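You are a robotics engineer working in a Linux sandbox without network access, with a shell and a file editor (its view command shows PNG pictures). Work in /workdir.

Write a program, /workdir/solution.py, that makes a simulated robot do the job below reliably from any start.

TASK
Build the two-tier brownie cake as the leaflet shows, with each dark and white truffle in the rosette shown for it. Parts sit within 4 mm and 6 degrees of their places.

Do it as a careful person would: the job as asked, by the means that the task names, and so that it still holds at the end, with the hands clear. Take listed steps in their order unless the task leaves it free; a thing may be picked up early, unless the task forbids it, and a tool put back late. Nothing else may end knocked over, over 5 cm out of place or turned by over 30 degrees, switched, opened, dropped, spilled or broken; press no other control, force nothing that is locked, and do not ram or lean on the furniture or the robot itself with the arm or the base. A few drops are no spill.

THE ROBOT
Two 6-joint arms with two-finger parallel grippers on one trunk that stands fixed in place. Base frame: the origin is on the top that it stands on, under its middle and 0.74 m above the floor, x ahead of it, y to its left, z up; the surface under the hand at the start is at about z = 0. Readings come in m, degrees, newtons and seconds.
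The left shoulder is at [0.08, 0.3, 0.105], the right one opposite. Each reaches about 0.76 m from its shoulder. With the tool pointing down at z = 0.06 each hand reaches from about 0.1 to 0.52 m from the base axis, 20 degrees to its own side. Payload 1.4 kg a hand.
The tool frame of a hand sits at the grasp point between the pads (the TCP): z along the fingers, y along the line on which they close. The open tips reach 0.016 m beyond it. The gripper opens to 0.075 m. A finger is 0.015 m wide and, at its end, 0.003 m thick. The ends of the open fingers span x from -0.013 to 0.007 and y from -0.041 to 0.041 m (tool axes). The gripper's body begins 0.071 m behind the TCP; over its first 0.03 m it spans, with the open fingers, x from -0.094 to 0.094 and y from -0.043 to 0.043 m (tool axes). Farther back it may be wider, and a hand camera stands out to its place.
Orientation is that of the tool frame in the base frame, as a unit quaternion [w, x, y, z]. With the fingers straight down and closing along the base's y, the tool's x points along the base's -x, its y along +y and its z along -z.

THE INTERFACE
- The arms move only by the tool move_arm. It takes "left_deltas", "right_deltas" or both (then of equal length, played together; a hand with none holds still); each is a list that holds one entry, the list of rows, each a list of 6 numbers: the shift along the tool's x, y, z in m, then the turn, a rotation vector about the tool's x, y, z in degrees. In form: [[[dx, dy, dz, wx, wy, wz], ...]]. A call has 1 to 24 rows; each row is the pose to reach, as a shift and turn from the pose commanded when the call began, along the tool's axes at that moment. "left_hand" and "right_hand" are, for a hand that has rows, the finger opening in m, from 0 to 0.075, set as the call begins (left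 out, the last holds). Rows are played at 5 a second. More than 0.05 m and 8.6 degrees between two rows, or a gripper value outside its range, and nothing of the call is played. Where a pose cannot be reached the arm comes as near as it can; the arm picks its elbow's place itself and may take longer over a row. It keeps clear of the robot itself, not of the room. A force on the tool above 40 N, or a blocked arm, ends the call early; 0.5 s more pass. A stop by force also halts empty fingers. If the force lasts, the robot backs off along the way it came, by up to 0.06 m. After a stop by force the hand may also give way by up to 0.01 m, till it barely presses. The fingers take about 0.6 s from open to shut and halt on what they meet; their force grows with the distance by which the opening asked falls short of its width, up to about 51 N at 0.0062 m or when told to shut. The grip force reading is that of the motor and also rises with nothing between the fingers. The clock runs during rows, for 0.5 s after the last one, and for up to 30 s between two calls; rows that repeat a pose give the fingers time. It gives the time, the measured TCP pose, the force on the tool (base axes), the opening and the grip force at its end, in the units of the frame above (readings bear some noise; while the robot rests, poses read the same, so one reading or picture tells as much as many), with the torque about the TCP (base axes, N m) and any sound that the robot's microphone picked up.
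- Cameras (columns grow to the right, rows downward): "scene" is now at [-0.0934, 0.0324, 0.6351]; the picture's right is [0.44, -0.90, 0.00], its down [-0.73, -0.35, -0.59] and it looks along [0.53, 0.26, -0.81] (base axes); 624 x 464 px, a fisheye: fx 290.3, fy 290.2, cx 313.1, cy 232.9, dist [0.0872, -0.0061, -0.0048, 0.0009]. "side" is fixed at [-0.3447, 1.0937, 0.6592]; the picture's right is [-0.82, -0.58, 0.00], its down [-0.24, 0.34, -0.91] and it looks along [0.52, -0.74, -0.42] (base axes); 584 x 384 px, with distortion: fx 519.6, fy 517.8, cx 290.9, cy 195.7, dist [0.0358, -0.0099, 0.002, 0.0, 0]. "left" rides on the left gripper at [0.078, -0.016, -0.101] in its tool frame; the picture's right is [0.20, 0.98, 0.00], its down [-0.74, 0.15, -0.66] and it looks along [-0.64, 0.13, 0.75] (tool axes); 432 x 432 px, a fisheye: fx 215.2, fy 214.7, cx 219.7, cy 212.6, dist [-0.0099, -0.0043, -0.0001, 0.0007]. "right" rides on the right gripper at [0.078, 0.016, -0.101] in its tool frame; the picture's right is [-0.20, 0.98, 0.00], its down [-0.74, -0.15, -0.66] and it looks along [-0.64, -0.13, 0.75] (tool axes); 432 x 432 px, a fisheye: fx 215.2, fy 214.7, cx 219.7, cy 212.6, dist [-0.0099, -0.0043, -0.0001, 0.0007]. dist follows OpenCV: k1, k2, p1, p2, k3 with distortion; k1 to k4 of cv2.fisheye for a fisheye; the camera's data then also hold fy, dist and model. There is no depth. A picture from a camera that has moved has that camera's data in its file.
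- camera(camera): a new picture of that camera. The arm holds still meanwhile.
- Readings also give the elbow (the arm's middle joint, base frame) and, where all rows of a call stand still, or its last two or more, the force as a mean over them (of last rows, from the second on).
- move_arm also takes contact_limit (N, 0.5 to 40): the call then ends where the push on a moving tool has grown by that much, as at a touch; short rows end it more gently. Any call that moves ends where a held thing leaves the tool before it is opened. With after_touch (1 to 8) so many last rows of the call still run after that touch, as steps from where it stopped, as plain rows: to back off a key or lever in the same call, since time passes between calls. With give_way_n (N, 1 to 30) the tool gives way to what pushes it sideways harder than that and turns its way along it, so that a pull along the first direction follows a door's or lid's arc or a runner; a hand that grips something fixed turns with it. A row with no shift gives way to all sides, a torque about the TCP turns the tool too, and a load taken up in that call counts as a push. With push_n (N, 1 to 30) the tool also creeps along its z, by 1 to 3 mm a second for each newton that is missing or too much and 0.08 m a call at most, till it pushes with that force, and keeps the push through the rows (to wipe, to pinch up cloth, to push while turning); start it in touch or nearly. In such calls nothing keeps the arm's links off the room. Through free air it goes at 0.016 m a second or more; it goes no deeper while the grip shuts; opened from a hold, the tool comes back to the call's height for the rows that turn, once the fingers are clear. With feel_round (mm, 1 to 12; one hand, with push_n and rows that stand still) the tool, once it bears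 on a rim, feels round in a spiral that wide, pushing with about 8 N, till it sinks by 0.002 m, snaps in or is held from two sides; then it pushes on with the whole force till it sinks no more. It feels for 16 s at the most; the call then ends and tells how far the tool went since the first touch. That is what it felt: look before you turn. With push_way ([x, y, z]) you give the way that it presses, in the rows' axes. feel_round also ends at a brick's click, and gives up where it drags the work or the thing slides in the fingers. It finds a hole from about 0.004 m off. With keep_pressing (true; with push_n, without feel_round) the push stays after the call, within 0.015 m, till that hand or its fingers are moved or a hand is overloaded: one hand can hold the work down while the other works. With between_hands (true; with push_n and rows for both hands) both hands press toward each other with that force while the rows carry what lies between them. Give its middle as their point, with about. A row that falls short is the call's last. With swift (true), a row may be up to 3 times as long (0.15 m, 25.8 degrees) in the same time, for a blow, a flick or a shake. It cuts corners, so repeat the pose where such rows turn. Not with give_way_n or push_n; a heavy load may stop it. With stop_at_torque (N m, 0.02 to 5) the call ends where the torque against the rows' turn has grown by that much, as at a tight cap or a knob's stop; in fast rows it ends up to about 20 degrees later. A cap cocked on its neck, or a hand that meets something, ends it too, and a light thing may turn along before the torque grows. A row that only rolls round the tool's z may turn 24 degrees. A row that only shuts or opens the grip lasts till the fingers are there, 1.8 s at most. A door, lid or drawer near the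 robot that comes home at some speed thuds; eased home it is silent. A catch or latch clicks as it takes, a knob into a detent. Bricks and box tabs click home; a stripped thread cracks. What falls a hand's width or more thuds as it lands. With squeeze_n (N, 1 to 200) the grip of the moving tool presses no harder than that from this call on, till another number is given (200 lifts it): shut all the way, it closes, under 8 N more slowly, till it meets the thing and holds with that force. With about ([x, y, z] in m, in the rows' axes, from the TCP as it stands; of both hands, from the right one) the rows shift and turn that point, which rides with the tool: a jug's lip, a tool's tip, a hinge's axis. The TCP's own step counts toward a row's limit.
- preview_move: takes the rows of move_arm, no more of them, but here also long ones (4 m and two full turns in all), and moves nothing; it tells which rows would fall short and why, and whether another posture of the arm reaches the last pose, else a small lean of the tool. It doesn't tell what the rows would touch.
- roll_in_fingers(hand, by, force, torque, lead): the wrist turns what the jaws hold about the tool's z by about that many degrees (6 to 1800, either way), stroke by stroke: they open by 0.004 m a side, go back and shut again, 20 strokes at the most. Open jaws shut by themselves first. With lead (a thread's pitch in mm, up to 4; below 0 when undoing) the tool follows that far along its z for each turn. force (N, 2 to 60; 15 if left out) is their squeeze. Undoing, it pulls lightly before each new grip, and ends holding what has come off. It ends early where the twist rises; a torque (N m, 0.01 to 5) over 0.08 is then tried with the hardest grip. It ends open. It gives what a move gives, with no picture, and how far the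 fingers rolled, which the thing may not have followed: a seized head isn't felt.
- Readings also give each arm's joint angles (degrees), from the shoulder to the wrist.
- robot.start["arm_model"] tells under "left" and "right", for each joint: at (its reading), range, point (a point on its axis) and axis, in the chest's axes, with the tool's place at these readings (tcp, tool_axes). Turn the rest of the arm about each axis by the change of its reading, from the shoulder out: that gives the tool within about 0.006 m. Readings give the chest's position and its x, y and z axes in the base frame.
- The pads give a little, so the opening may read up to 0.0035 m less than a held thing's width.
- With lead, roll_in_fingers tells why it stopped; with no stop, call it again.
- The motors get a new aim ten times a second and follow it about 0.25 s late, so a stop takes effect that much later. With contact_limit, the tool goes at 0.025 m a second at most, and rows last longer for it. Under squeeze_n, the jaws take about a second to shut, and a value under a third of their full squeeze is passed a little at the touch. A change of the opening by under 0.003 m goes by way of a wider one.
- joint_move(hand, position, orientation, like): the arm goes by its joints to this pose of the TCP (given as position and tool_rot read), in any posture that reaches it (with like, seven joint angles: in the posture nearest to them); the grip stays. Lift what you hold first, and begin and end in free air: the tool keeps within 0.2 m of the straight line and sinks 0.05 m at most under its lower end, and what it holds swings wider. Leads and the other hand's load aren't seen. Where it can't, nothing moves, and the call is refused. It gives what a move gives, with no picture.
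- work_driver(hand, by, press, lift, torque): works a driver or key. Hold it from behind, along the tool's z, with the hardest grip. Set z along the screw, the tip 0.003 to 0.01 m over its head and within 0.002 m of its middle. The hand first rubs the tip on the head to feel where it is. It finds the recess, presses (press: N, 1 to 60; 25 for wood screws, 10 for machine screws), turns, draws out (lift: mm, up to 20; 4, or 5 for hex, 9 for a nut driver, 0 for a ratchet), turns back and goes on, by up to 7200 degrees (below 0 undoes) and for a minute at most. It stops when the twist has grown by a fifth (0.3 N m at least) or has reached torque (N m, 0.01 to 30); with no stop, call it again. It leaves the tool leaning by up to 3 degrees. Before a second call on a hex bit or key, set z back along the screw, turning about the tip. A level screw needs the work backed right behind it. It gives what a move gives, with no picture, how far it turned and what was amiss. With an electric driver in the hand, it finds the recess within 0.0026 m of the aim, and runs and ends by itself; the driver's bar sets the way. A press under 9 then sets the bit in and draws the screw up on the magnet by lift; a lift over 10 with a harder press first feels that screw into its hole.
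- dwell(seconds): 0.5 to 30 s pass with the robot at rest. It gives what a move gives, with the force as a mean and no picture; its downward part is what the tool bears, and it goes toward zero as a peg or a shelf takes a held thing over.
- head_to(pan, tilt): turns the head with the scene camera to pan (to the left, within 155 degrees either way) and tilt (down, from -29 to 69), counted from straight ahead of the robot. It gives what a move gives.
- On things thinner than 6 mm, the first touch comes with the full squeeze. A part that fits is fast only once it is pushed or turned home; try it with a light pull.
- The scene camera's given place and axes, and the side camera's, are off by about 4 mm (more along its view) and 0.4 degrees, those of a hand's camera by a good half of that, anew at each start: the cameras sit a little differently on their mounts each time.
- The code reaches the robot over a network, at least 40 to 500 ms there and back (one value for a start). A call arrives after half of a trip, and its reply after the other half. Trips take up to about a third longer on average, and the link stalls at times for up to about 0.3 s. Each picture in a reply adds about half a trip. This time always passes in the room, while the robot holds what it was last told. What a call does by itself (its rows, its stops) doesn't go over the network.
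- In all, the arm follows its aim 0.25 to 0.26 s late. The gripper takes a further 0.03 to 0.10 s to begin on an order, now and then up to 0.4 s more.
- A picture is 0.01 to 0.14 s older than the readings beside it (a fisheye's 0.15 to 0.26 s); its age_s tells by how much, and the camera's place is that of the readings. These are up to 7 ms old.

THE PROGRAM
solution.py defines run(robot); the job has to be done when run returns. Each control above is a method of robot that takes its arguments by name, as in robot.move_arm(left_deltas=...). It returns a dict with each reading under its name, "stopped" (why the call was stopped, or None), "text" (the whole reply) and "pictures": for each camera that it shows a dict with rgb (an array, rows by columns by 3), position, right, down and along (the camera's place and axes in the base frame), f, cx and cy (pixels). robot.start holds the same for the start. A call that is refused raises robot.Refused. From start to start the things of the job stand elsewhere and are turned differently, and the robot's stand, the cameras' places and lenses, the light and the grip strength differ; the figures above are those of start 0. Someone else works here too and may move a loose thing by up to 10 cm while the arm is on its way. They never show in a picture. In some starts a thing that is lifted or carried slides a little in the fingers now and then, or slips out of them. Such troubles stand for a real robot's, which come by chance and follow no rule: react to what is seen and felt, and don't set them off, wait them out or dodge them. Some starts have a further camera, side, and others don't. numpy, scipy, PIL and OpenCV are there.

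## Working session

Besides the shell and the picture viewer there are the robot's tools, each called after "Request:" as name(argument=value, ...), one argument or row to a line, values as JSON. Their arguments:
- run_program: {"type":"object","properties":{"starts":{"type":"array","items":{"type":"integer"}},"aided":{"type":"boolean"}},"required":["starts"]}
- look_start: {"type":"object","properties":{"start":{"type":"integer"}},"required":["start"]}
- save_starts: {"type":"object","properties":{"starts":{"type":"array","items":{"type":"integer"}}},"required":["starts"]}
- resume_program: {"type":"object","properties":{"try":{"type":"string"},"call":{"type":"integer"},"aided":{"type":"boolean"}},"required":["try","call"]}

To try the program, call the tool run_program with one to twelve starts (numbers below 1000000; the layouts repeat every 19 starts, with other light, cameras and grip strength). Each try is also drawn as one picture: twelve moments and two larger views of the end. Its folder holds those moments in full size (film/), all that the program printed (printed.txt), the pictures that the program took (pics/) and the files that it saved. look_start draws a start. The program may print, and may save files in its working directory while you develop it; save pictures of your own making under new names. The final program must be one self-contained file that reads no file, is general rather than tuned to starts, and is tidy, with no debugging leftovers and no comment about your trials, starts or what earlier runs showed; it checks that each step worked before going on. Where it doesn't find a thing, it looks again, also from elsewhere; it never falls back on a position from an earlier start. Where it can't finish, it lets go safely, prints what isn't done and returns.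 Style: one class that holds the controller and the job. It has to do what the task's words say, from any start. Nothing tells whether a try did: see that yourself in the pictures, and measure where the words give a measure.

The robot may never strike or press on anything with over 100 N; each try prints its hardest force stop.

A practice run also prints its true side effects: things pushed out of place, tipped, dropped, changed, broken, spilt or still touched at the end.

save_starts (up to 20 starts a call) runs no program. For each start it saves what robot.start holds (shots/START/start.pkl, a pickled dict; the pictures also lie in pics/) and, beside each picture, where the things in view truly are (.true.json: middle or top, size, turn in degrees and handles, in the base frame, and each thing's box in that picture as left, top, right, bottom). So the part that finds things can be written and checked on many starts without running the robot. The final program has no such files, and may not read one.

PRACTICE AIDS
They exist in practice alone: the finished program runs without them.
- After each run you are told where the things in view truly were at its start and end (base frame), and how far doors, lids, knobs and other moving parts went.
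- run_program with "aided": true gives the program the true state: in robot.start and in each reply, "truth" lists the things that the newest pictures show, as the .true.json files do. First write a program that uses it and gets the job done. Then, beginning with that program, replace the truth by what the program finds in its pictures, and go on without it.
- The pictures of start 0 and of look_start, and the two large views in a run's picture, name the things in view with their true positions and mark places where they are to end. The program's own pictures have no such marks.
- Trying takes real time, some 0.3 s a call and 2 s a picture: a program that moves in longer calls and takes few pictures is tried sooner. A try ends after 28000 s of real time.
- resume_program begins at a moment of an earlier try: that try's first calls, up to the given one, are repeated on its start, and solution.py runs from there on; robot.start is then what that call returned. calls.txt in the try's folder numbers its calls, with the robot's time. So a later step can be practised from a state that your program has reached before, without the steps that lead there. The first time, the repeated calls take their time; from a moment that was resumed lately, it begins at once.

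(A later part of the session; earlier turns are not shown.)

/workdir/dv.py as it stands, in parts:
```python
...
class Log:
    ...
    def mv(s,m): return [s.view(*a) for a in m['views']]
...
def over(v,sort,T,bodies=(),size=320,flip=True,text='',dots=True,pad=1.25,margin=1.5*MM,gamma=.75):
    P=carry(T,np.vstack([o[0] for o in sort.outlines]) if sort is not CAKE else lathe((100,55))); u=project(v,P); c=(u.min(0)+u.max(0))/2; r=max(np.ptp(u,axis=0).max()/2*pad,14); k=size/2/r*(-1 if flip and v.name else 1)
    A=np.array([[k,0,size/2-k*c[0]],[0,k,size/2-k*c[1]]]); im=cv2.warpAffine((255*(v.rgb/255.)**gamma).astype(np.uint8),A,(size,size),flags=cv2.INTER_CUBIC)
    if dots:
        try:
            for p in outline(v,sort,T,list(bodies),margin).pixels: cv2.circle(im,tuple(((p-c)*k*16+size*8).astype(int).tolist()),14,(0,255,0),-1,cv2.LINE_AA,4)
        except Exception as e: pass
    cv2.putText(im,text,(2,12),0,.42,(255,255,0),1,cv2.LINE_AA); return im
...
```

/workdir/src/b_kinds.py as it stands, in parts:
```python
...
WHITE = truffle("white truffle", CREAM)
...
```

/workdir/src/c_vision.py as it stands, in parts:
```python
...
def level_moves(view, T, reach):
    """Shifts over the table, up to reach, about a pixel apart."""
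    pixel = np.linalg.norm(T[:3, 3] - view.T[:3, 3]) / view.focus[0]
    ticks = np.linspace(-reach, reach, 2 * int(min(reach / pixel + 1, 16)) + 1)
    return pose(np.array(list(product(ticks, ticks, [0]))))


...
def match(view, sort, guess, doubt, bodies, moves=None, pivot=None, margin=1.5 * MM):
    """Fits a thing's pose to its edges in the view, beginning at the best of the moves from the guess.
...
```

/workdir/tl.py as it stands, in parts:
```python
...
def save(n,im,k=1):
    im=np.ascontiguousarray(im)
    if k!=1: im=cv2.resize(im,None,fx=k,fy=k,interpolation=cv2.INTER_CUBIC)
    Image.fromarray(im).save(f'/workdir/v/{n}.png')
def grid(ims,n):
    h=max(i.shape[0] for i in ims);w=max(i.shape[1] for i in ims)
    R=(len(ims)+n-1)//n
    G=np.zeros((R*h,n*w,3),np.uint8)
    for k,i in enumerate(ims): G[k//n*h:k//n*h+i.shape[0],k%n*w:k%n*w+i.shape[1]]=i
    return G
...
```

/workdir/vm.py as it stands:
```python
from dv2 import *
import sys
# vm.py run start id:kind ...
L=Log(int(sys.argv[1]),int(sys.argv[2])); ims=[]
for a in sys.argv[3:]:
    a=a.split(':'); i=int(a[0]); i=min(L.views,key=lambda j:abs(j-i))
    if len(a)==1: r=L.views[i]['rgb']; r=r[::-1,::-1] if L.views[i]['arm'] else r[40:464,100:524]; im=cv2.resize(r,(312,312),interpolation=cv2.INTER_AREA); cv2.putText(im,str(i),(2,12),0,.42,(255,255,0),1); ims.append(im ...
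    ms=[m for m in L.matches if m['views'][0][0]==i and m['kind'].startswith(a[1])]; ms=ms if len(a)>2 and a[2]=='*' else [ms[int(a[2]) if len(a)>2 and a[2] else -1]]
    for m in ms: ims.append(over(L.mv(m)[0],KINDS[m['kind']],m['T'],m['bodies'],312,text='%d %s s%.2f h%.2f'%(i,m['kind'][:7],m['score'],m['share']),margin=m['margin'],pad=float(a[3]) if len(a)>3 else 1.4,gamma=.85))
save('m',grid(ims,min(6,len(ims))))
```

```bash
cd /workdir && ./sd 15 39 2 | head -150; cat runs/015_start39/printed.txt | tail -20
```

```text
[10] found leaflet [602.9 151.3 -0.5] m0.57 s0.63 h1.00
[10] found cake [327.5 137.4 0.8] m0.97 s0.98 h1.00
[10] found candle holder [388.5 -192.7 -0] m0.99 s0.82 h1.00
[10] found tier plate [278.4 357.8 -0.1] m0.81 s0.95 h0.80
[10] found coffee sponge layer [506.3 90.6 -0.1] m1.00 s1.00 h1.00
[10] found iced top layer [231.1 -309.2 -0] m1.00 s0.90 h1.00
[10] found white truffle [177.5 -64 0] m1.00 s0.90 h1.00
[10] found dark truffle [467.9 -315.6 0] m0.99 s1.00 h1.00
[10] found white truffle [128.6 40.4 0] m1.00 s0.79 h1.00
[10] found dark truffle [349.1 -85.8 0] m0.99 s1.00 h1.00
[10] found white truffle [493.8 386.5 -0.1] m0.69 s0.76 h1.00
[10] found dark truffle [136.7 -168.4 -0] m0.99 s1.00 h1.00
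[13] GONE tier plate [277.7 357.2 0]
[13] found pillar rack [468.4 418.1 -0.1] m0.96 s0.94 h0.91
[51] found tier plate [274.2 358 -0.1] m0.82 s0.94 h0.86
[52] found brownie layer [272.5 476.1 -0.4] m0.92 s0.97 h0.91
[52] === pillar left pitch 24.0 cost 2.1
[55] see pillar [-0 -0 -0.1 -0.1 -0.1 0.1] s0.99 h0.64 chi 1
[57] see pillar [0.1 0.2 0 -0.1 -0.1 0] s0.99 h0.69 chi 1
[59] at grasp [-0.6 -0.2 -0.5 0.1 0.2 0.1]
[61] load [-1.6 -1.5 -0.8 -0.9 -0.5 -0] s0.92 h0.35 w14.5 TRUE [-4 -1 2] tilt 1 yaw -90.0
[66] load [0 0.5 2.7 0.4 0.1 0] s0.93 h0.58 w14.1 TRUE [-3 -2 -1] tilt 1 yaw -177.0
[66] see cake [-0.1 -0 -0.3 -0 0 -0] s0.90 h0.81 chi 1
[68] load [-0.1 0 0 0.1 0.1 -0] s0.97 h0.57 w14.0 TRUE [-4 -1 -2] tilt 1 yaw -177.0
[68] see cake [0.1 -0.1 0 -0.1 -0 0] s0.87 h0.81 chi 1
[68] lu [0.2 -0.9 0 -0.1 0 -0] h 7.2 [-0 1.3 0 -0.1 0 0.6]
[69] lu [-0.8 0.2 0 0.1 0.1 -0.4] h 8.1 [0 1.3 0.2 0 0 0.2]
[70] lu [-0.3 -0.1 0 0.2 0.2 -0.4] h 6.5 [-0 1.2 0 0 0 0.2]
[71] lu [-0 0.4 0 0.4 0.1 -0.8] h 6.5 [0 1.2 0 0 0 -0.3]
[72] lu [0.1 0.3 0 0.4 0.1 -0.8] h 6.5 [0 1.2 0 0 0 -0.3]
[73] lu [-0.1 -0.3 0 0.2 0.2 -0.3] h 6.3 [0 1.2 0 0 0 0.3]
[75] sunk [0.5 -0.5 28.7]
[81] seat [2.7 -1.6 0.7]
[87] see cake [0.1 -0.2 -0 0 -0 -0] s0.87 h0.78 chi 0
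[87] CHECK pillar [0 -0 -0.1 0.4 1.2 -0.1] s0.97 h0.60 TRUE [-2 -2 0] tilt 0 yaw -177.0
[87] === pillar left pitch 24.0 cost 1.9
[90] see pillar [-0.2 -0.4 -0.3 -0.1 -0.1 -0] s0.94 h0.74 chi 1
[92] see pillar [-0 -0.2 -0.2 -0.1 -0 0.1] s0.95 h0.75 chi 1
[96] at grasp [-0 0.4 0.3 0.2 0 0.1]
[98] load [-0.6 -0.8 -0.2 -0.6 -0.2 -0] s0.78 h0.34 w14.1 TRUE [-4 -3 1] tilt 0 yaw -90.0
[103] load [0.1 0.2 1.9 0.2 -0 -0] s0.94 h0.59 w14.3 TRUE [-4 -2 -1] tilt 1 yaw -178.0
[103] see cake [-0.3 0.1 -0.1 0 0 0.1] s0.91 h0.92 chi 1
[105] load [0 0.1 -0.1 0.2 -0 -0] s0.96 h0.58 w14.3 TRUE [-4 -1 -1] tilt 2 yaw -177.0
[105] see cake [0.1 -0.1 0.2 0 -0 -0.1] s0.87 h0.89 chi 1
[105] lu [1.9 0.3 0 -0.1 -0.3 -0.4] h 10.4 [-0 2.4 0 -0.3 0 -1]
[106] lu [1.5 -0.8 0 -0.2 0.2 0.4] h 4.1 [0 1 0 -0.3 0 0]
[107] lu [0.5 -0.2 0 -0.1 0.4 0.5] h 7.7 [0 1.7 0 -0.1 0 0]
[108] lu [0.5 -0.2 0 -0.1 0.4 0.5] h 7.7 [0 1.7 0 -0.1 0 0]
[109] lu [0.5 -0.2 0 -0.1 0.4 0.5] h 7.7 [0 1.7 0 -0.1 0 0]
[110] lu [-0.7 0.1 0 0 0.5 0.4] h 7.9 [0 1.6 0.2 0 0 0.3]
[112] sunk [0.8 -0.5 26.8]
[117] seat [3.4 -2.3 0.2]
[123] see cake [0.2 -0.3 -0.2 0 -0 0.1] s0.86 h0.91 chi 2
[123] CHECK pillar [0.2 -0.4 0.2 0.1 0.6 -0.1] s0.97 h0.59 TRUE [-2 -2 0] tilt 0 yaw -178.0
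[123] === pillar left pitch 16.0 cost 1.0
[126] see pillar [0.3 -0.9 -0.4 -0 0 0.1] s1.00 h0.85 chi 2
[128] see pillar [0.5 -0.4 0.2 0 0 0.1] s1.00 h0.85 chi 1
[132] at grasp [-1 0 -1.2 -0.3 0.3 0.1]
[134] load [2.1 -0.4 0.6 -0.4 -0.7 0] s1.00 h0.32 w14.6 TRUE [-5 -4 -0] tilt 1 yaw -90.0
[139] load [1.8 0.2 -4.6 0.1 -1.5 0] s0.89 h0.59 w14.2 TRUE [-6 -1 5] tilt 1 yaw -163.0
[139] see cake [0.5 0.3 0.2 0 0 0.1] s0.88 h0.88 chi 2
[141] load [0 -0 -0.1 -0 -0 -0] s0.89 h0.59 w14.2 TRUE [-7 -0 5] tilt 0 yaw -162.0
[141] see cake [0.4 0.1 0.2 0.1 -0.1 -0] s0.88 h0.87 chi 2
[141] lu [-0.6 -0.3 -0 0.1 -0.1 -0.3] h 12.4 [0 2.4 0 0 0 0.6]
[142] lu [-0.6 0.5 0 0.2 -0.1 -0.9] h 5.8 [0 1 0.2 0 0 0]
[143] lu [-0.6 -0.3 0 0.1 -0.1 -1] h 8.0 [-0 1.6 0 0 0 0.6]
[144] lu [-0.2 0.2 0 0.2 -0.2 -1.9] h 8.2 [0 1.6 0 0 0 0]
[145] sunk [-0.1 0 30.6]
[147] BLOCKED [0.8 -0.4 30.6]
[149] load [-0.3 0 0 0 0.2 -0] s0.89 h0.59 w14.2 TRUE [-6 -1 5] tilt 2 yaw -163.0
[149] see cake [0.2 0.1 0.1 0.1 0 0.1] s0.88 h0.86 chi 2
[151] load [-0 -0 -0 -0 0 -0] s0.89 h0.59 w14.2 TRUE [-6 -0 4] tilt 0 yaw -162.0
[151] see cake [0.1 -0.1 0.3 0 -0 -0.1] s0.88 h0.85 chi 1
[151] lu [0.7 -0.6 0 -0 -0.2 -0.1] h 10.1 [0 2 0 -0.2 0 0]
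[152] lu [0.1 -0.2 0 0 -0.1 -0.1] h 5.0 [-0 1 0 0 0 0]
[153] sunk [0.5 -0.3 30.9]
[155] BLOCKED [1 -0.9 30.5]
[157] load [-0.3 0.1 -0 0.1 0.3 -0] s0.92 h0.59 w14.2 TRUE [-6 -1 5] tilt 2 yaw -163.0
[157] see cake [0.2 0.1 0.3 -0 -0.1 0] s0.86 h0.87 chi 1
[159] load [0.2 0 -0 0.1 -0.2 -0] s0.92 h0.59 w14.2 TRUE [-6 -0 5] tilt 1 yaw -162.0
[159] see cake [-0 -0.1 0.2 0 0 -0] s0.88 h0.87 chi 1
[159] lu [-0.3 0.3 0 -0.1 0.4 -0] h 11.5 [-0.5 2.2 0 0 0 2.7]
[160] lu [0.1 0.8 0 0.7 -0 -3] h 6.2 [-0 1.2 0 0 0 -0.7]
[161] lu [-0.4 0.6 0 0.7 0.1 -2.8] h 5.3 [0 0.9 0.1 0 0 -0.3]
[162] lu [0.8 -0.9 0 0.7 0.1 -2.5] h 6.3 [0 1.3 0 -0.2 0 0.2]
[163] lu [-1.7 1.2 0 1.1 0.5 -2.6] h 6.8 [-0 0.9 0.4 0 0 0.1]
[164] lu [0.2 -0.1 0 1.1 0.4 -2.6] h 7.4 [0 1.4 0 0 0 0]
[165] sunk [0.9 0.2 30.7]
[167] BLOCKED [1.2 -0.5 30.1]
[169] load [-0.5 0.2 0 0.2 0.4 -0] s0.89 h0.59 w14.2 TRUE [-7 -1 5] tilt 3 yaw -163.0
[169] see cake [0.2 0.1 -0.1 0 -0 0.1] s0.88 h0.86 chi 2
[171] load [0 -0 -0 -0 -0 -0] s0.89 h0.59 w14.2 TRUE [-6 -0 4] tilt 0 yaw -162.0
[171] see cake [0.1 -0.1 0.1 0 -0 0] s0.90 h0.85 chi 0
[171] lu [0.1 -0.1 0 0 0 -0] h 10.1 [0 2 0 0 0 0]
[172] sunk [-0.1 1.4 30.7]
[174] BLOCKED [1.3 0.4 30.1]
[176] load [-2.2 0.1 0.7 0.1 1.6 -0] s0.92 h0.60 w14.2 TRUE [-6 0 4] tilt 4 yaw -162.0
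[176] see cake [0.4 -0.3 0.3 0 -0 -0.1] s0.89 h0.86 chi 2
[178] load [0.1 0 -0.1 0.1 -0.1 -0] s0.95 h0.60 w14.2 TRUE [-6 0 4] tilt 0 yaw -163.0
[178] see cake [-0.1 0 -0.2 -0 0 0] s0.87 h0.86 chi 0
[178] lu [-0.4 -0.3 -0 -0.1 0 0.3] h 10.2 [-0 2 0 0 0 0.5]
[179] lu [0.2 0.3 0 0.1 0.1 0] h 7.8 [-0 1.5 0 0 0 -0.3]
[180] lu [0.1 0.3 -0 0.1 0.1 0.4] h 5.7 [-0 1.1 0 0 0 -0.2]
[181] lu [-0.2 -0.2 0 -0 0.3 0.9] h 5.7 [0 1.1 0 0 0 0.3]
[182] lu [-0 0.4 0 0.1 0.2 0.8] h 6.6 [-0 1.3 0 0 0 -0.2]
[183] lu [-0 0.3 0 0.1 0.2 0.8] h 7.3 [0 1.4 0 0 0 -0.2]
[185] sunk [-1.4 -1.9 31.7]
[187] BLOCKED [2.6 -3.1 30.4]
[189] load [-2.7 -0.5 -0.8 -0.4 1.9 0] s0.84 h0.60 w14.2 TRUE [-6 -0 5] tilt 5 yaw -162.0
[189] see cake [0.1 -0.3 0.3 -0 0 -0] s0.88 h0.85 chi 1
[191] load [-1.3 -0.2 1.6 -0.1 0.9 -0] s0.95 h0.59 w14.2 TRUE [-6 -1 3] tilt 1 yaw -163.0
[191] see cake [-0.2 0 -0.2 -0 0 -0] s0.87 h0.88 chi 1
[191] lu [-0.1 -1.6 0 -1.1 -1 0.3] h 13.5 [-0 2.7 0 -0.2 0 1.2]
[192] lu [0.6 -0.6 0 -0.7 -1 -1.2] h 5.5 [-0 1.1 0 -0.2 0 0.1]
[193] lu [0.2 -0.2 0 -0.6 -0.9 -1.3] h 7.1 [0 1.4 0 0 0 0]
[194] sunk [1.6 2 32.2]
[196] BLOCKED [2.3 -0.1 32]
[198] load [0.9 0.8 -2.5 0.6 -0.7 0] s0.95 h0.61 w14.1 TRUE [-7 -0 6] tilt 3 yaw -162.0
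[198] see cake [0.1 -0.1 0 -0 0 0] s0.86 h0.87 chi 0
[200] load [0.1 0.1 -0 0.1 -0 -0] s0.95 h0.61 w14.1 TRUE [-6 -0 6] tilt 2 yaw -162.0
[200] see cake [-0.1 0.4 0 0 0 -0] s0.88 h0.87 chi 1
[200] lu [0.3 0.2 0 -0 0.2 0.1] h 9.9 [0 2 0 0 0 -0.3]
[201] lu [0.3 0.2 0 -0 0.2 0.5] h 7.2 [0 1.4 0 0 0 -0.3]
[202] lu [0.2 0.2 0 -0 0.3 0.6] h 7.1 [0 1.4 0 0 0 -0.3]
[203] lu [0.2 0.4 0 -0 0.3 0.7] h 6.8 [-0 1.3 0 0 0 -0.4]
[204] lu [0.1 0.3 0 -0.1 0.4 1.4] h 6.6 [-0 1.3 0 0 0 -0.2]
[205] lu [0.1 0.3 -0 -0.1 0.4 1.4] h 6.2 [0 1.2 0 0 0 -0.2]
[207] sunk [-2.6 0.1 29.8]
[209] BLOCKED [2.5 -3.7 28.4]
[211] load [-1.7 0.4 -4.6 0.2 1.2 -0] s0.91 h0.65 w14.1 TRUE [-7 0 11] tilt 9 yaw -162.0
[211] see cake [-0.1 -0.1 0 -0 0 0] s0.88 h0.87 chi 0
[213] load [1.5 0.3 -1.9 0.3 -1 -0] s0.95 h0.66 w14.1 TRUE [-8 1 12] tilt 5 yaw -162.0
[213] see cake [-0.2 0.3 -0.1 0 0 -0] s0.88 h0.88 chi 0
[213] lu [-1 1.7 0 0.8 1.4 -0.1] h 9.2 [0 1.4 0.4 0 0 -0.6]
[214] lu [0.9 0.8 0 0.9 1.4 0.6] h 6.8 [-0 1.3 0 0 0 -1]
[215] lu [0.3 0.2 0 0.7 1.6 1.6] h 6.8 [0 1.3 0 0 0 -0.3]
[216] lu [0.3 -0.1 0 0.6 1.6 1.8] h 6.5 [0 1.3 0 0 0 -0.1]
[217] lu [0.3 -0.2 0 0.6 1.6 1.8] h 6.4 [0 1.3 0 -0.1 0 0]
[218] lu [0.5 -0.1 0 0.6 1.6 1.9] h 6.3 [-0 1.3 0 -0.1 0 -0.1]
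[220] sunk [1.4 -2.3 29.3]
[223] seat [4.1 -3.8 21.4]
[229] see cake [-0.4 -0.1 0 0 -0 -0] s0.90 h0.90 chi 1
[229] CHECK pillar [1.3 1.7 -0.3 1.8 -1.1 -0.1] s0.61 h0.60 TRUE [34 -27 -5] tilt 90 yaw -124.0
[229] === white truffle left pitch 8.0 cost 3.0
[231] GONE white truffle [126.4 39.7 0]
[231] found white truffle [499.1 -18.7 0.5] m0.70 s0.91 h0.71
[231] see white truffle [0 -0.2 0 -0 -0 0] s0.92 h0.86 chi 0
[231] TROUBLE the white truffle is not where it was
[236] GONE white truffle [500.6 -19.3 0]
[236] found white truffle [507.5 -15.2 0.1] m0.88 s0.76 h1.00
Not done: white truffle, dark truffle, plaque, tier plate, brownie layer, coffee sponge layer, iced top layer, candle
1[373 747s] cpu 26 troubles 7 
```

View /workdir/start0/pics/000_scene.png

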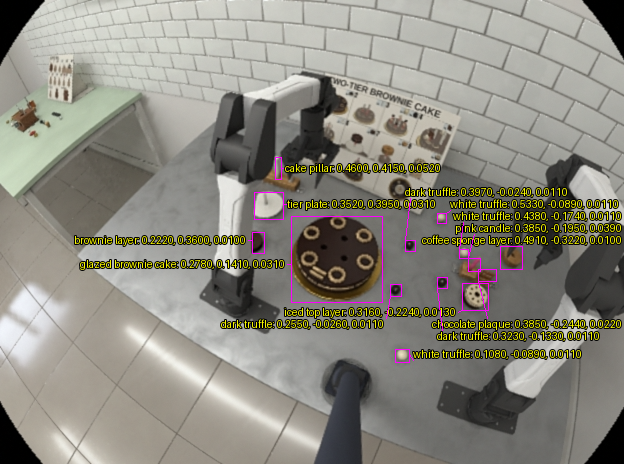

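```bash
cd /workdir && ./sd 15 39 3 237 400 | grep -v " lu " | head -120
```

```text
[239] see white truffle [0 -0.5 0 0 0 0] s0.71 h1.00 chi 0
[241] see white truffle [0.1 -1.4 0.1 0 0 0] s0.62 h1.00 chi 4
[244] at grasp [-0.2 -0 0.6 -0.2 0 -0]
[246] load [0.8 -0.2 -0.1 -0.1 -0.5 -0] s0.75 h0.59 w22.8 TRUE [-7 5 1] tilt 0 yaw 26.0
[250] load [-1 0.3 -7.4 0.2 1.4 0] s0.59 h0.78 w22.8 TRUE [-8 2 9] tilt 1 yaw 52.0
[250] see cake [-0.1 0.2 -0.2 0.2 0 0.1] s0.84 h0.74 chi 6
[252] load [-0.7 0.1 0.6 0 0.9 0] s0.66 h0.70 w22.8 TRUE [-9 2 7] tilt 2 yaw 52.0
[252] see cake [0.6 0.2 0 0.1 -0 -0] s0.80 h0.63 chi 4
[259] sunk [0.2 -0.3 1.5]
[260] down [0.9 -1 0.2]
[260] seat [0.9 -1 0.2]
[266] see cake [0.1 -0.3 0 0 0 -0] s0.79 h0.61 chi 2
[266] CHECK white truffle [0.5 -0.3 0.7 0.1 0.1 -0.1] s0.88 h0.27 TRUE [-4 -1 4] tilt 24 yaw 51.0
[266] === dark truffle left pitch 16.0 cost 4.0
[269] see dark truffle [0.1 0.1 -0.1 0 -0 0] s0.97 h1.00 chi 0
[271] see dark truffle [0 -0.2 -0.1 0 -0 -0] s1.00 h1.00 chi 0
[273] at grasp [-0.1 -0.7 0.9 -0 0 0.1]
[275] load [3.8 -0.2 0.4 -0.1 -0.9 -0] s1.00 h0.55 w22.4 TRUE [-4 0 1] tilt 0 yaw -58.0
[280] load [-0.4 0.1 0.6 0 0.7 0] s0.95 h0.55 w22.4 TRUE [-6 -0 1] tilt 1 yaw -12.0
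[280] see cake [-0.1 -0.3 0.1 0.1 0 0] s0.82 h0.46 chi 4
[282] load [-0.4 0 -0.4 -0 0.8 0] s0.76 h0.55 w22.4 TRUE [-6 -1 2] tilt 1 yaw -11.0
[282] see cake [-0 0.2 0.3 0 0 -0.1] s0.79 h0.35 chi 2
[285] sunk [2.2 -1.3 1.8]
[286] down [2.6 -1.5 0.4]
[286] seat [2.6 -1.5 0.4]
[292] see cake [-0.4 -0.5 -0 -0 0.1 0] s0.76 h0.34 chi 3
[292] CHECK dark truffle [0 -0.2 -0.5 0.1 -0 -0.1] s0.74 h0.23 TRUE [-3 -1 0] tilt 0 yaw -12.0
[292] === white truffle left pitch 24.0 cost 5.7
[295] see white truffle [-0.1 -0 -0.1 0 -0 -0] s0.56 h1.00 chi 0
[297] see white truffle [-4.2 -0 -0.4 -0 -0 -0] s0.57 h1.00 chi 4
[301] at grasp [-0.1 0.2 -1.9 0.2 0.2 0]
[303] load [1.9 0.1 0.4 0 -0.4 0] s0.80 h0.51 w22.4 TRUE [-6 -3 1] tilt 0 yaw 97.0
[308] load [-0.1 0.3 0.7 0.1 0.1 0.1] s0.81 h0.49 w22.4 TRUE [-6 -1 -0] tilt 1 yaw 72.0
[308] see cake [0.1 -0 0.1 -0.1 0.1 -0.1] s0.81 h0.53 chi 6
[310] load [0.1 -0.3 -0.6 -0 -0.2 -0.1] s0.91 h0.51 w22.4 TRUE [-5 -1 1] tilt 2 yaw 71.0
[310] see cake [-0.2 0.2 -0.2 -0.1 0 -0] s0.72 h0.46 chi 6
[317] sunk [2.4 -0.9 3.9]
[318] down [2.8 -0.9 3.6]
[318] seat [2.8 -0.9 3.6]
[324] see cake [0.2 0.3 -0.2 -0 -0 -0.1] s0.75 h0.43 chi 4
[324] CHECK white truffle [0.9 0.3 0.2 -0.3 0.4 -0] s0.87 h0.23 TRUE [-1 -2 0] tilt 0 yaw 72.0
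[324] === dark truffle left pitch 16.0 cost 4.2
[327] see dark truffle [-0 0.1 -0.1 0 -0 0] s1.00 h1.00 chi 0
[329] see dark truffle [0 -0.5 -0.1 0 -0 0] s1.00 h1.00 chi 0
[333] at grasp [-0.3 1.3 -1.8 0.1 0.1 -0]
[335] load [1 -0.3 0 -0.1 -0.3 -0] s0.84 h0.54 w22.5 TRUE [-4 -2 -0] tilt 0 yaw -60.0
[340] load [-0.8 0.1 0.7 0.1 1.4 0] s0.90 h0.51 w22.4 TRUE [-3 -1 -1] tilt 1 yaw -27.0
[340] see cake [0.1 -0.6 -0.2 -0.1 -0.1 0] s0.83 h0.54 chi 7
[342] load [-0.1 0.1 -0.7 0.1 0 -0] s0.94 h0.51 w22.4 TRUE [-3 -2 -0] tilt 4 yaw -27.0
[342] see cake [0.2 0.3 -0.2 -0 -0.1 -0] s0.78 h0.52 chi 4
[349] sunk [0.7 -0.4 3.6]
[350] down [1.1 -0.4 3.1]
[350] seat [1.1 -0.4 3.1]
[356] see cake [-0 0.3 -0.4 0 -0.1 -0] s0.80 h0.56 chi 3
[356] CHECK dark truffle [0.1 -0.4 0.1 0.1 0 -0] s0.37 h0.24 TRUE [-2 -3 0] tilt 0 yaw -27.0
[356] TROUBLE no white truffle can be taken to its place
[361] TROUBLE no white truffle can be taken to its place
[364] TROUBLE no white truffle can be taken to its place
[367] TROUBLE no white truffle can be taken to its place
[370] TROUBLE no white truffle can be taken to its place
[373] TROUBLE no white truffle can be taken to its place
[373] cpu 26
```

View /workdir/v/m.png

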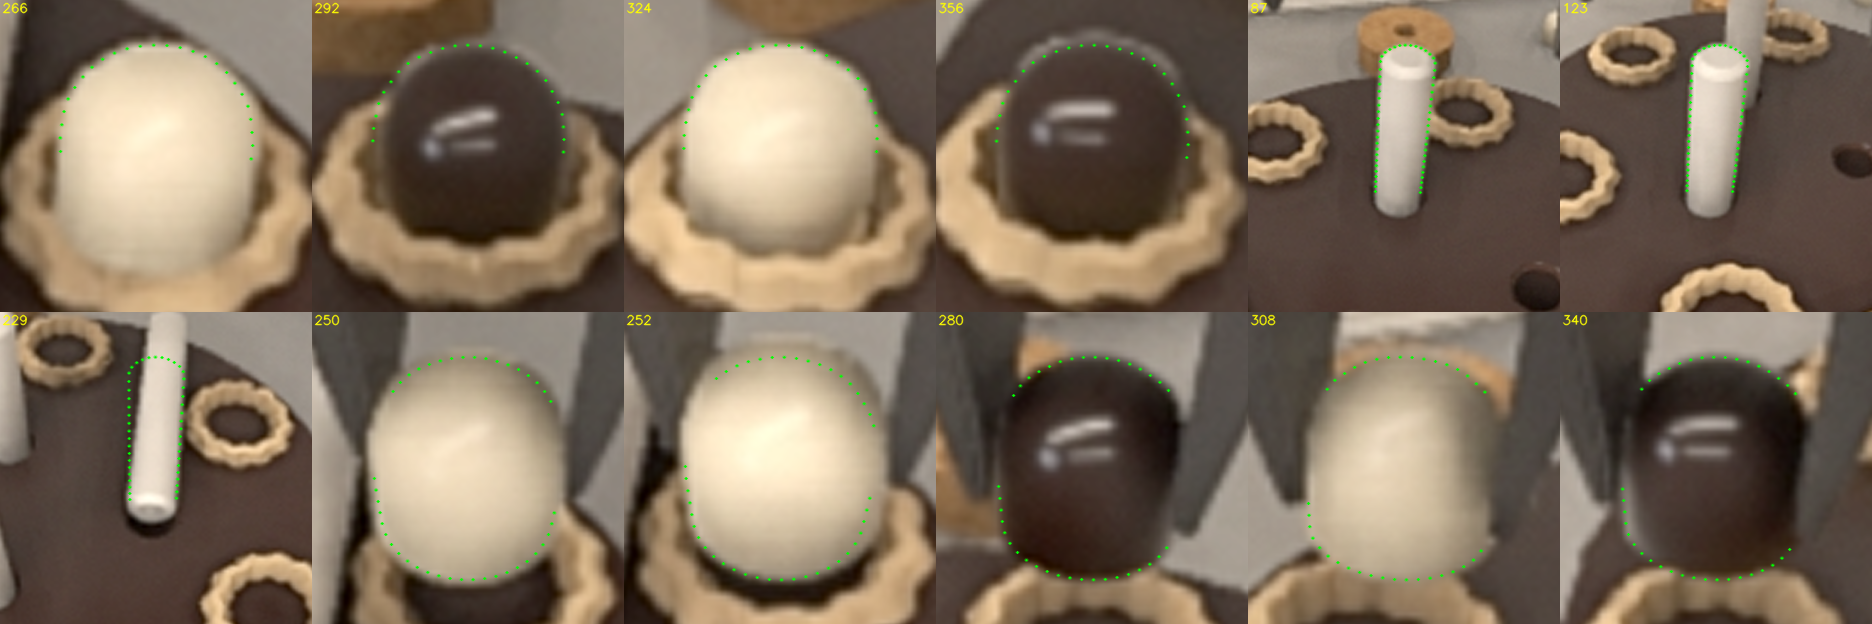

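```bash
cd /workdir && python vm.py 15 39 61:pil:-1:1.3 66:pil:0:1.3 134:pil:-1:1.3 139:pil:0:1.3 211:pil:0:1.3 103:pil:0:1.3 246:white 250:white:0 275:dark 280:dark:0 239:white 297:white
```

```text
(no output)
```

View /workdir/v/m.png

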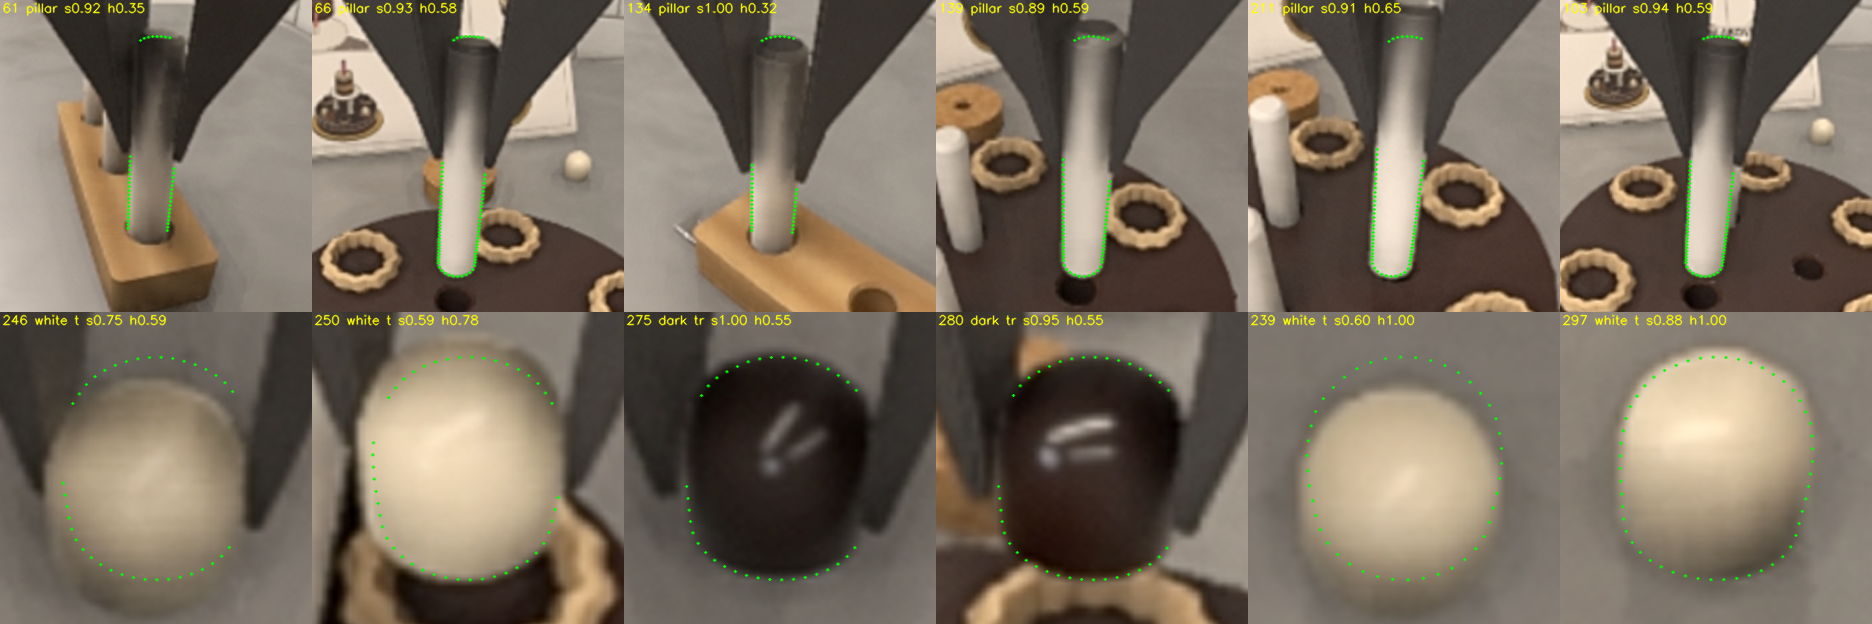

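```bash
cd /workdir && cat > t21.py <<'EOF'
from dv2 import *
L=Log(15,39); ims=[]
for i in (231,239,241,295,297):
    ms=[m for m in L.matches if m['views'][0][0]==i and m['kind'].startswith('white')]
    for m in ms[-4:]: print(i,(m['guess'][:3,3]*1e3).round(1),(m['T'][:3,3]*1e3).round(1),m['reach'],m['doubt'][:3],round(m['score'],2))
    m=ms[-2]; v=L.mv(m)[0]; ims.append(over(v,WHITE,m['T'],m['bodies'],312,pad=1.7,text=str(i)))
    v.rgb=np.repeat((v.hue[...,2:]*1200+40).clip(0,255).astype(np.uint8),3,2); ims.append(over(v,WHITE,m['T'],m['bodies'],312,pad=1.7,text=str(i),gamma=1))
save('m',grid(ims,6))
EOF
python t21.py
```

```text
231 [488. -18.   0.] [499.1 -18.7   0.5] True [0.008 0.008 0.001] 0.91
231 [544. -34.   0.] [544.  -32.9  -0.1] True [0.008 0.008 0.001] 0.76
231 [500.6 -19.2   0. ] [500.8 -19.1   0.2] True [0.005 0.005 0.002] 0.92
231 [501.  -19.1   0. ] [501.  -19.3   0. ] False [0.002 0.002 0.001] 0.84
239 [173.2 -67.4   0. ] [174.7 -68.5   0.2] True [0.005 0.005 0.002] 0.64
239 [174.  -67.8   0. ] [174.7 -68.3   0.1] False [0.002 0.002 0.001] 0.67
239 [174.  -67.8   0. ] [174.6 -68.3   0.4] True [0.005 0.005 0.002] 0.71
239 [174.2 -68.    0. ] [174.3 -68.5   0. ] False [0.002 0.002 0.001] 0.6
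241 [174.2 -68.    0. ] [174.1 -70.2   0.3] True [0.005 0.005 0.002] 0.62
241 [174.1 -68.5   0. ] [174.3 -69.9   0.1] False [0.002 0.002 0.001] 0.68
295 [507.7 -15.3   0. ] [504.2 -17.6  -1.1] True [0.005 0.005 0.002] 0.64
295 [503.5 -17.3   0. ] [503.3 -17.4  -0.1] False [0.002 0.002 0.001] 0.68
295 [503.5 -17.3   0. ] [503.5 -17.7  -0.4] True [0.005 0.005 0.002] 0.56
295 [503.4 -17.5   0. ] [503.3 -17.5  -0.1] False [0.002 0.002 0.001] 0.67
297 [503.4 -17.5   0. ] [506.7 -17.9   0.3] True [0.005 0.005 0.002] 0.57
297 [504.3 -17.6   0. ] [500.2 -17.6  -0.4] False [0.002 0.002 0.001] 0.88
```

View /workdir/v/m.png

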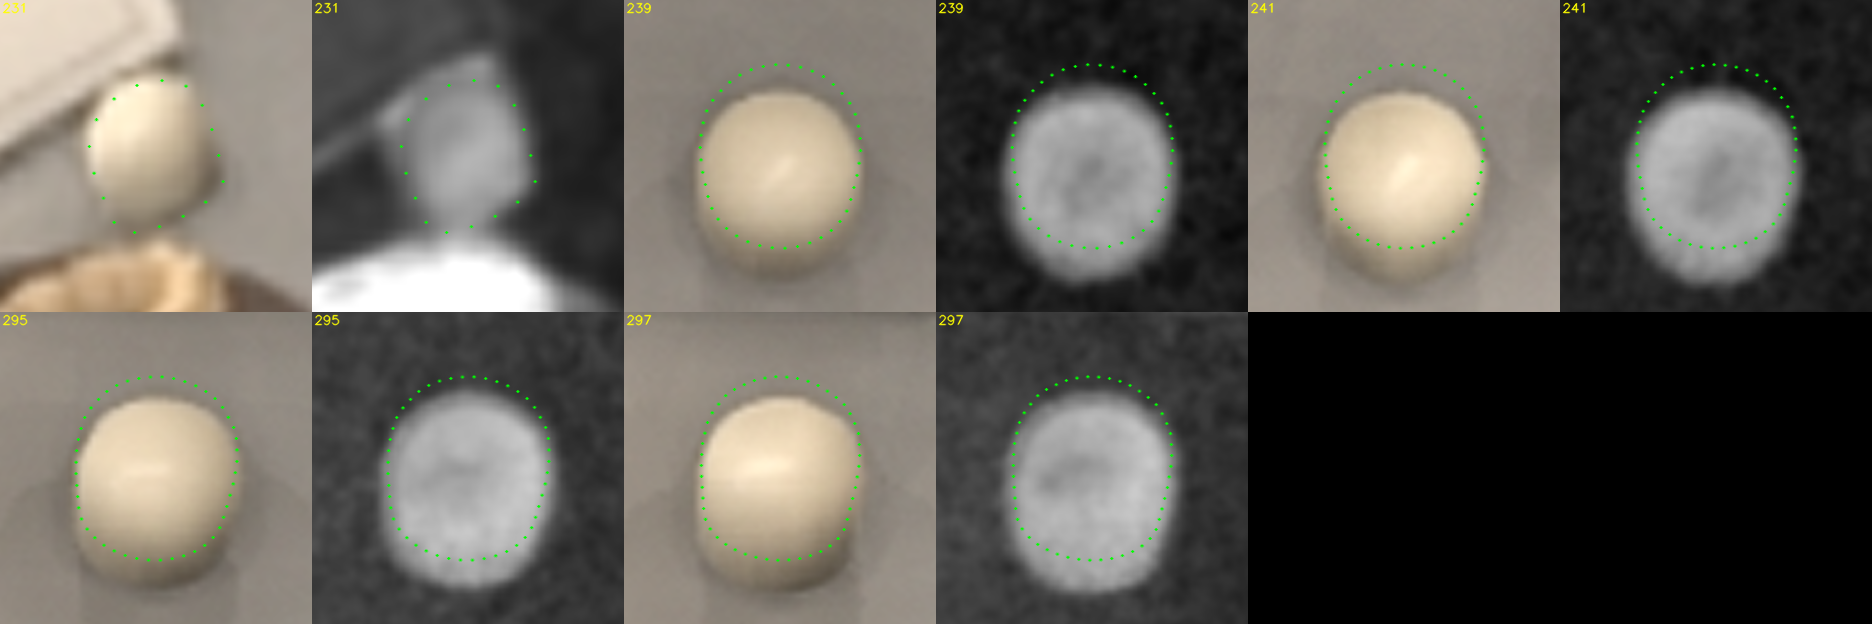

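```bash
cd /workdir && cat > t21.py <<'EOF'
from dv2 import *
L=Log(15,39); ims=[]
for i in (231,239,241,295,297):
    ms=[m for m in L.matches if m['views'][0][0]==i and m['kind'].startswith('white')]
    m=ms[-2]; v=L.mv(m)[0]; f=match(v,WHITE,m['guess'],m['doubt'],m['bodies'],level_moves(v,m['guess'],.013)); print(i,(f.T[:3,3]*1e3).round(1),round(f.score,2))
    ims.append(over(v,WHITE,f.T,m['bodies'],312,pad=1.7,text=str(i)))
for i in (269,271,327,329):
    ms=[m for m in L.matches if m['views'][0][0]==i and m['kind'].startswith('dark')]
    m=ms[-2]; v=L.mv(m)[0]; f=match(v,WHITE,m['guess'],m['doubt'],m['bodies'],level_moves(v,m['guess'],.013)); print(i,(f.T[:3,3]*1e3).round(1),round(f.score,2))
    ims.append(over(v,WHITE,f.T,m['bodies'],312,pad=1.7,text=str(i)))
save('m',grid(ims,6))
EOF
python t21.py
```

```text
231 [500.6 -18.9   0.2] 0.83
239 [171.8 -64.3  -0.3] 0.7
241 [171.8 -65.8  -0.7] 0.66
295 [497.8 -17.8  -0.1] 0.88
297 [500.2 -17.7   0.5] 0.96
269 [ 135.8 -169.9   -0.8] 1.0
271 [ 135.7 -170.1   -0.6] 1.0
327 [347.8 -85.9  -1.1] 1.0
329 [347.7 -86.5  -0.6] 1.0
```

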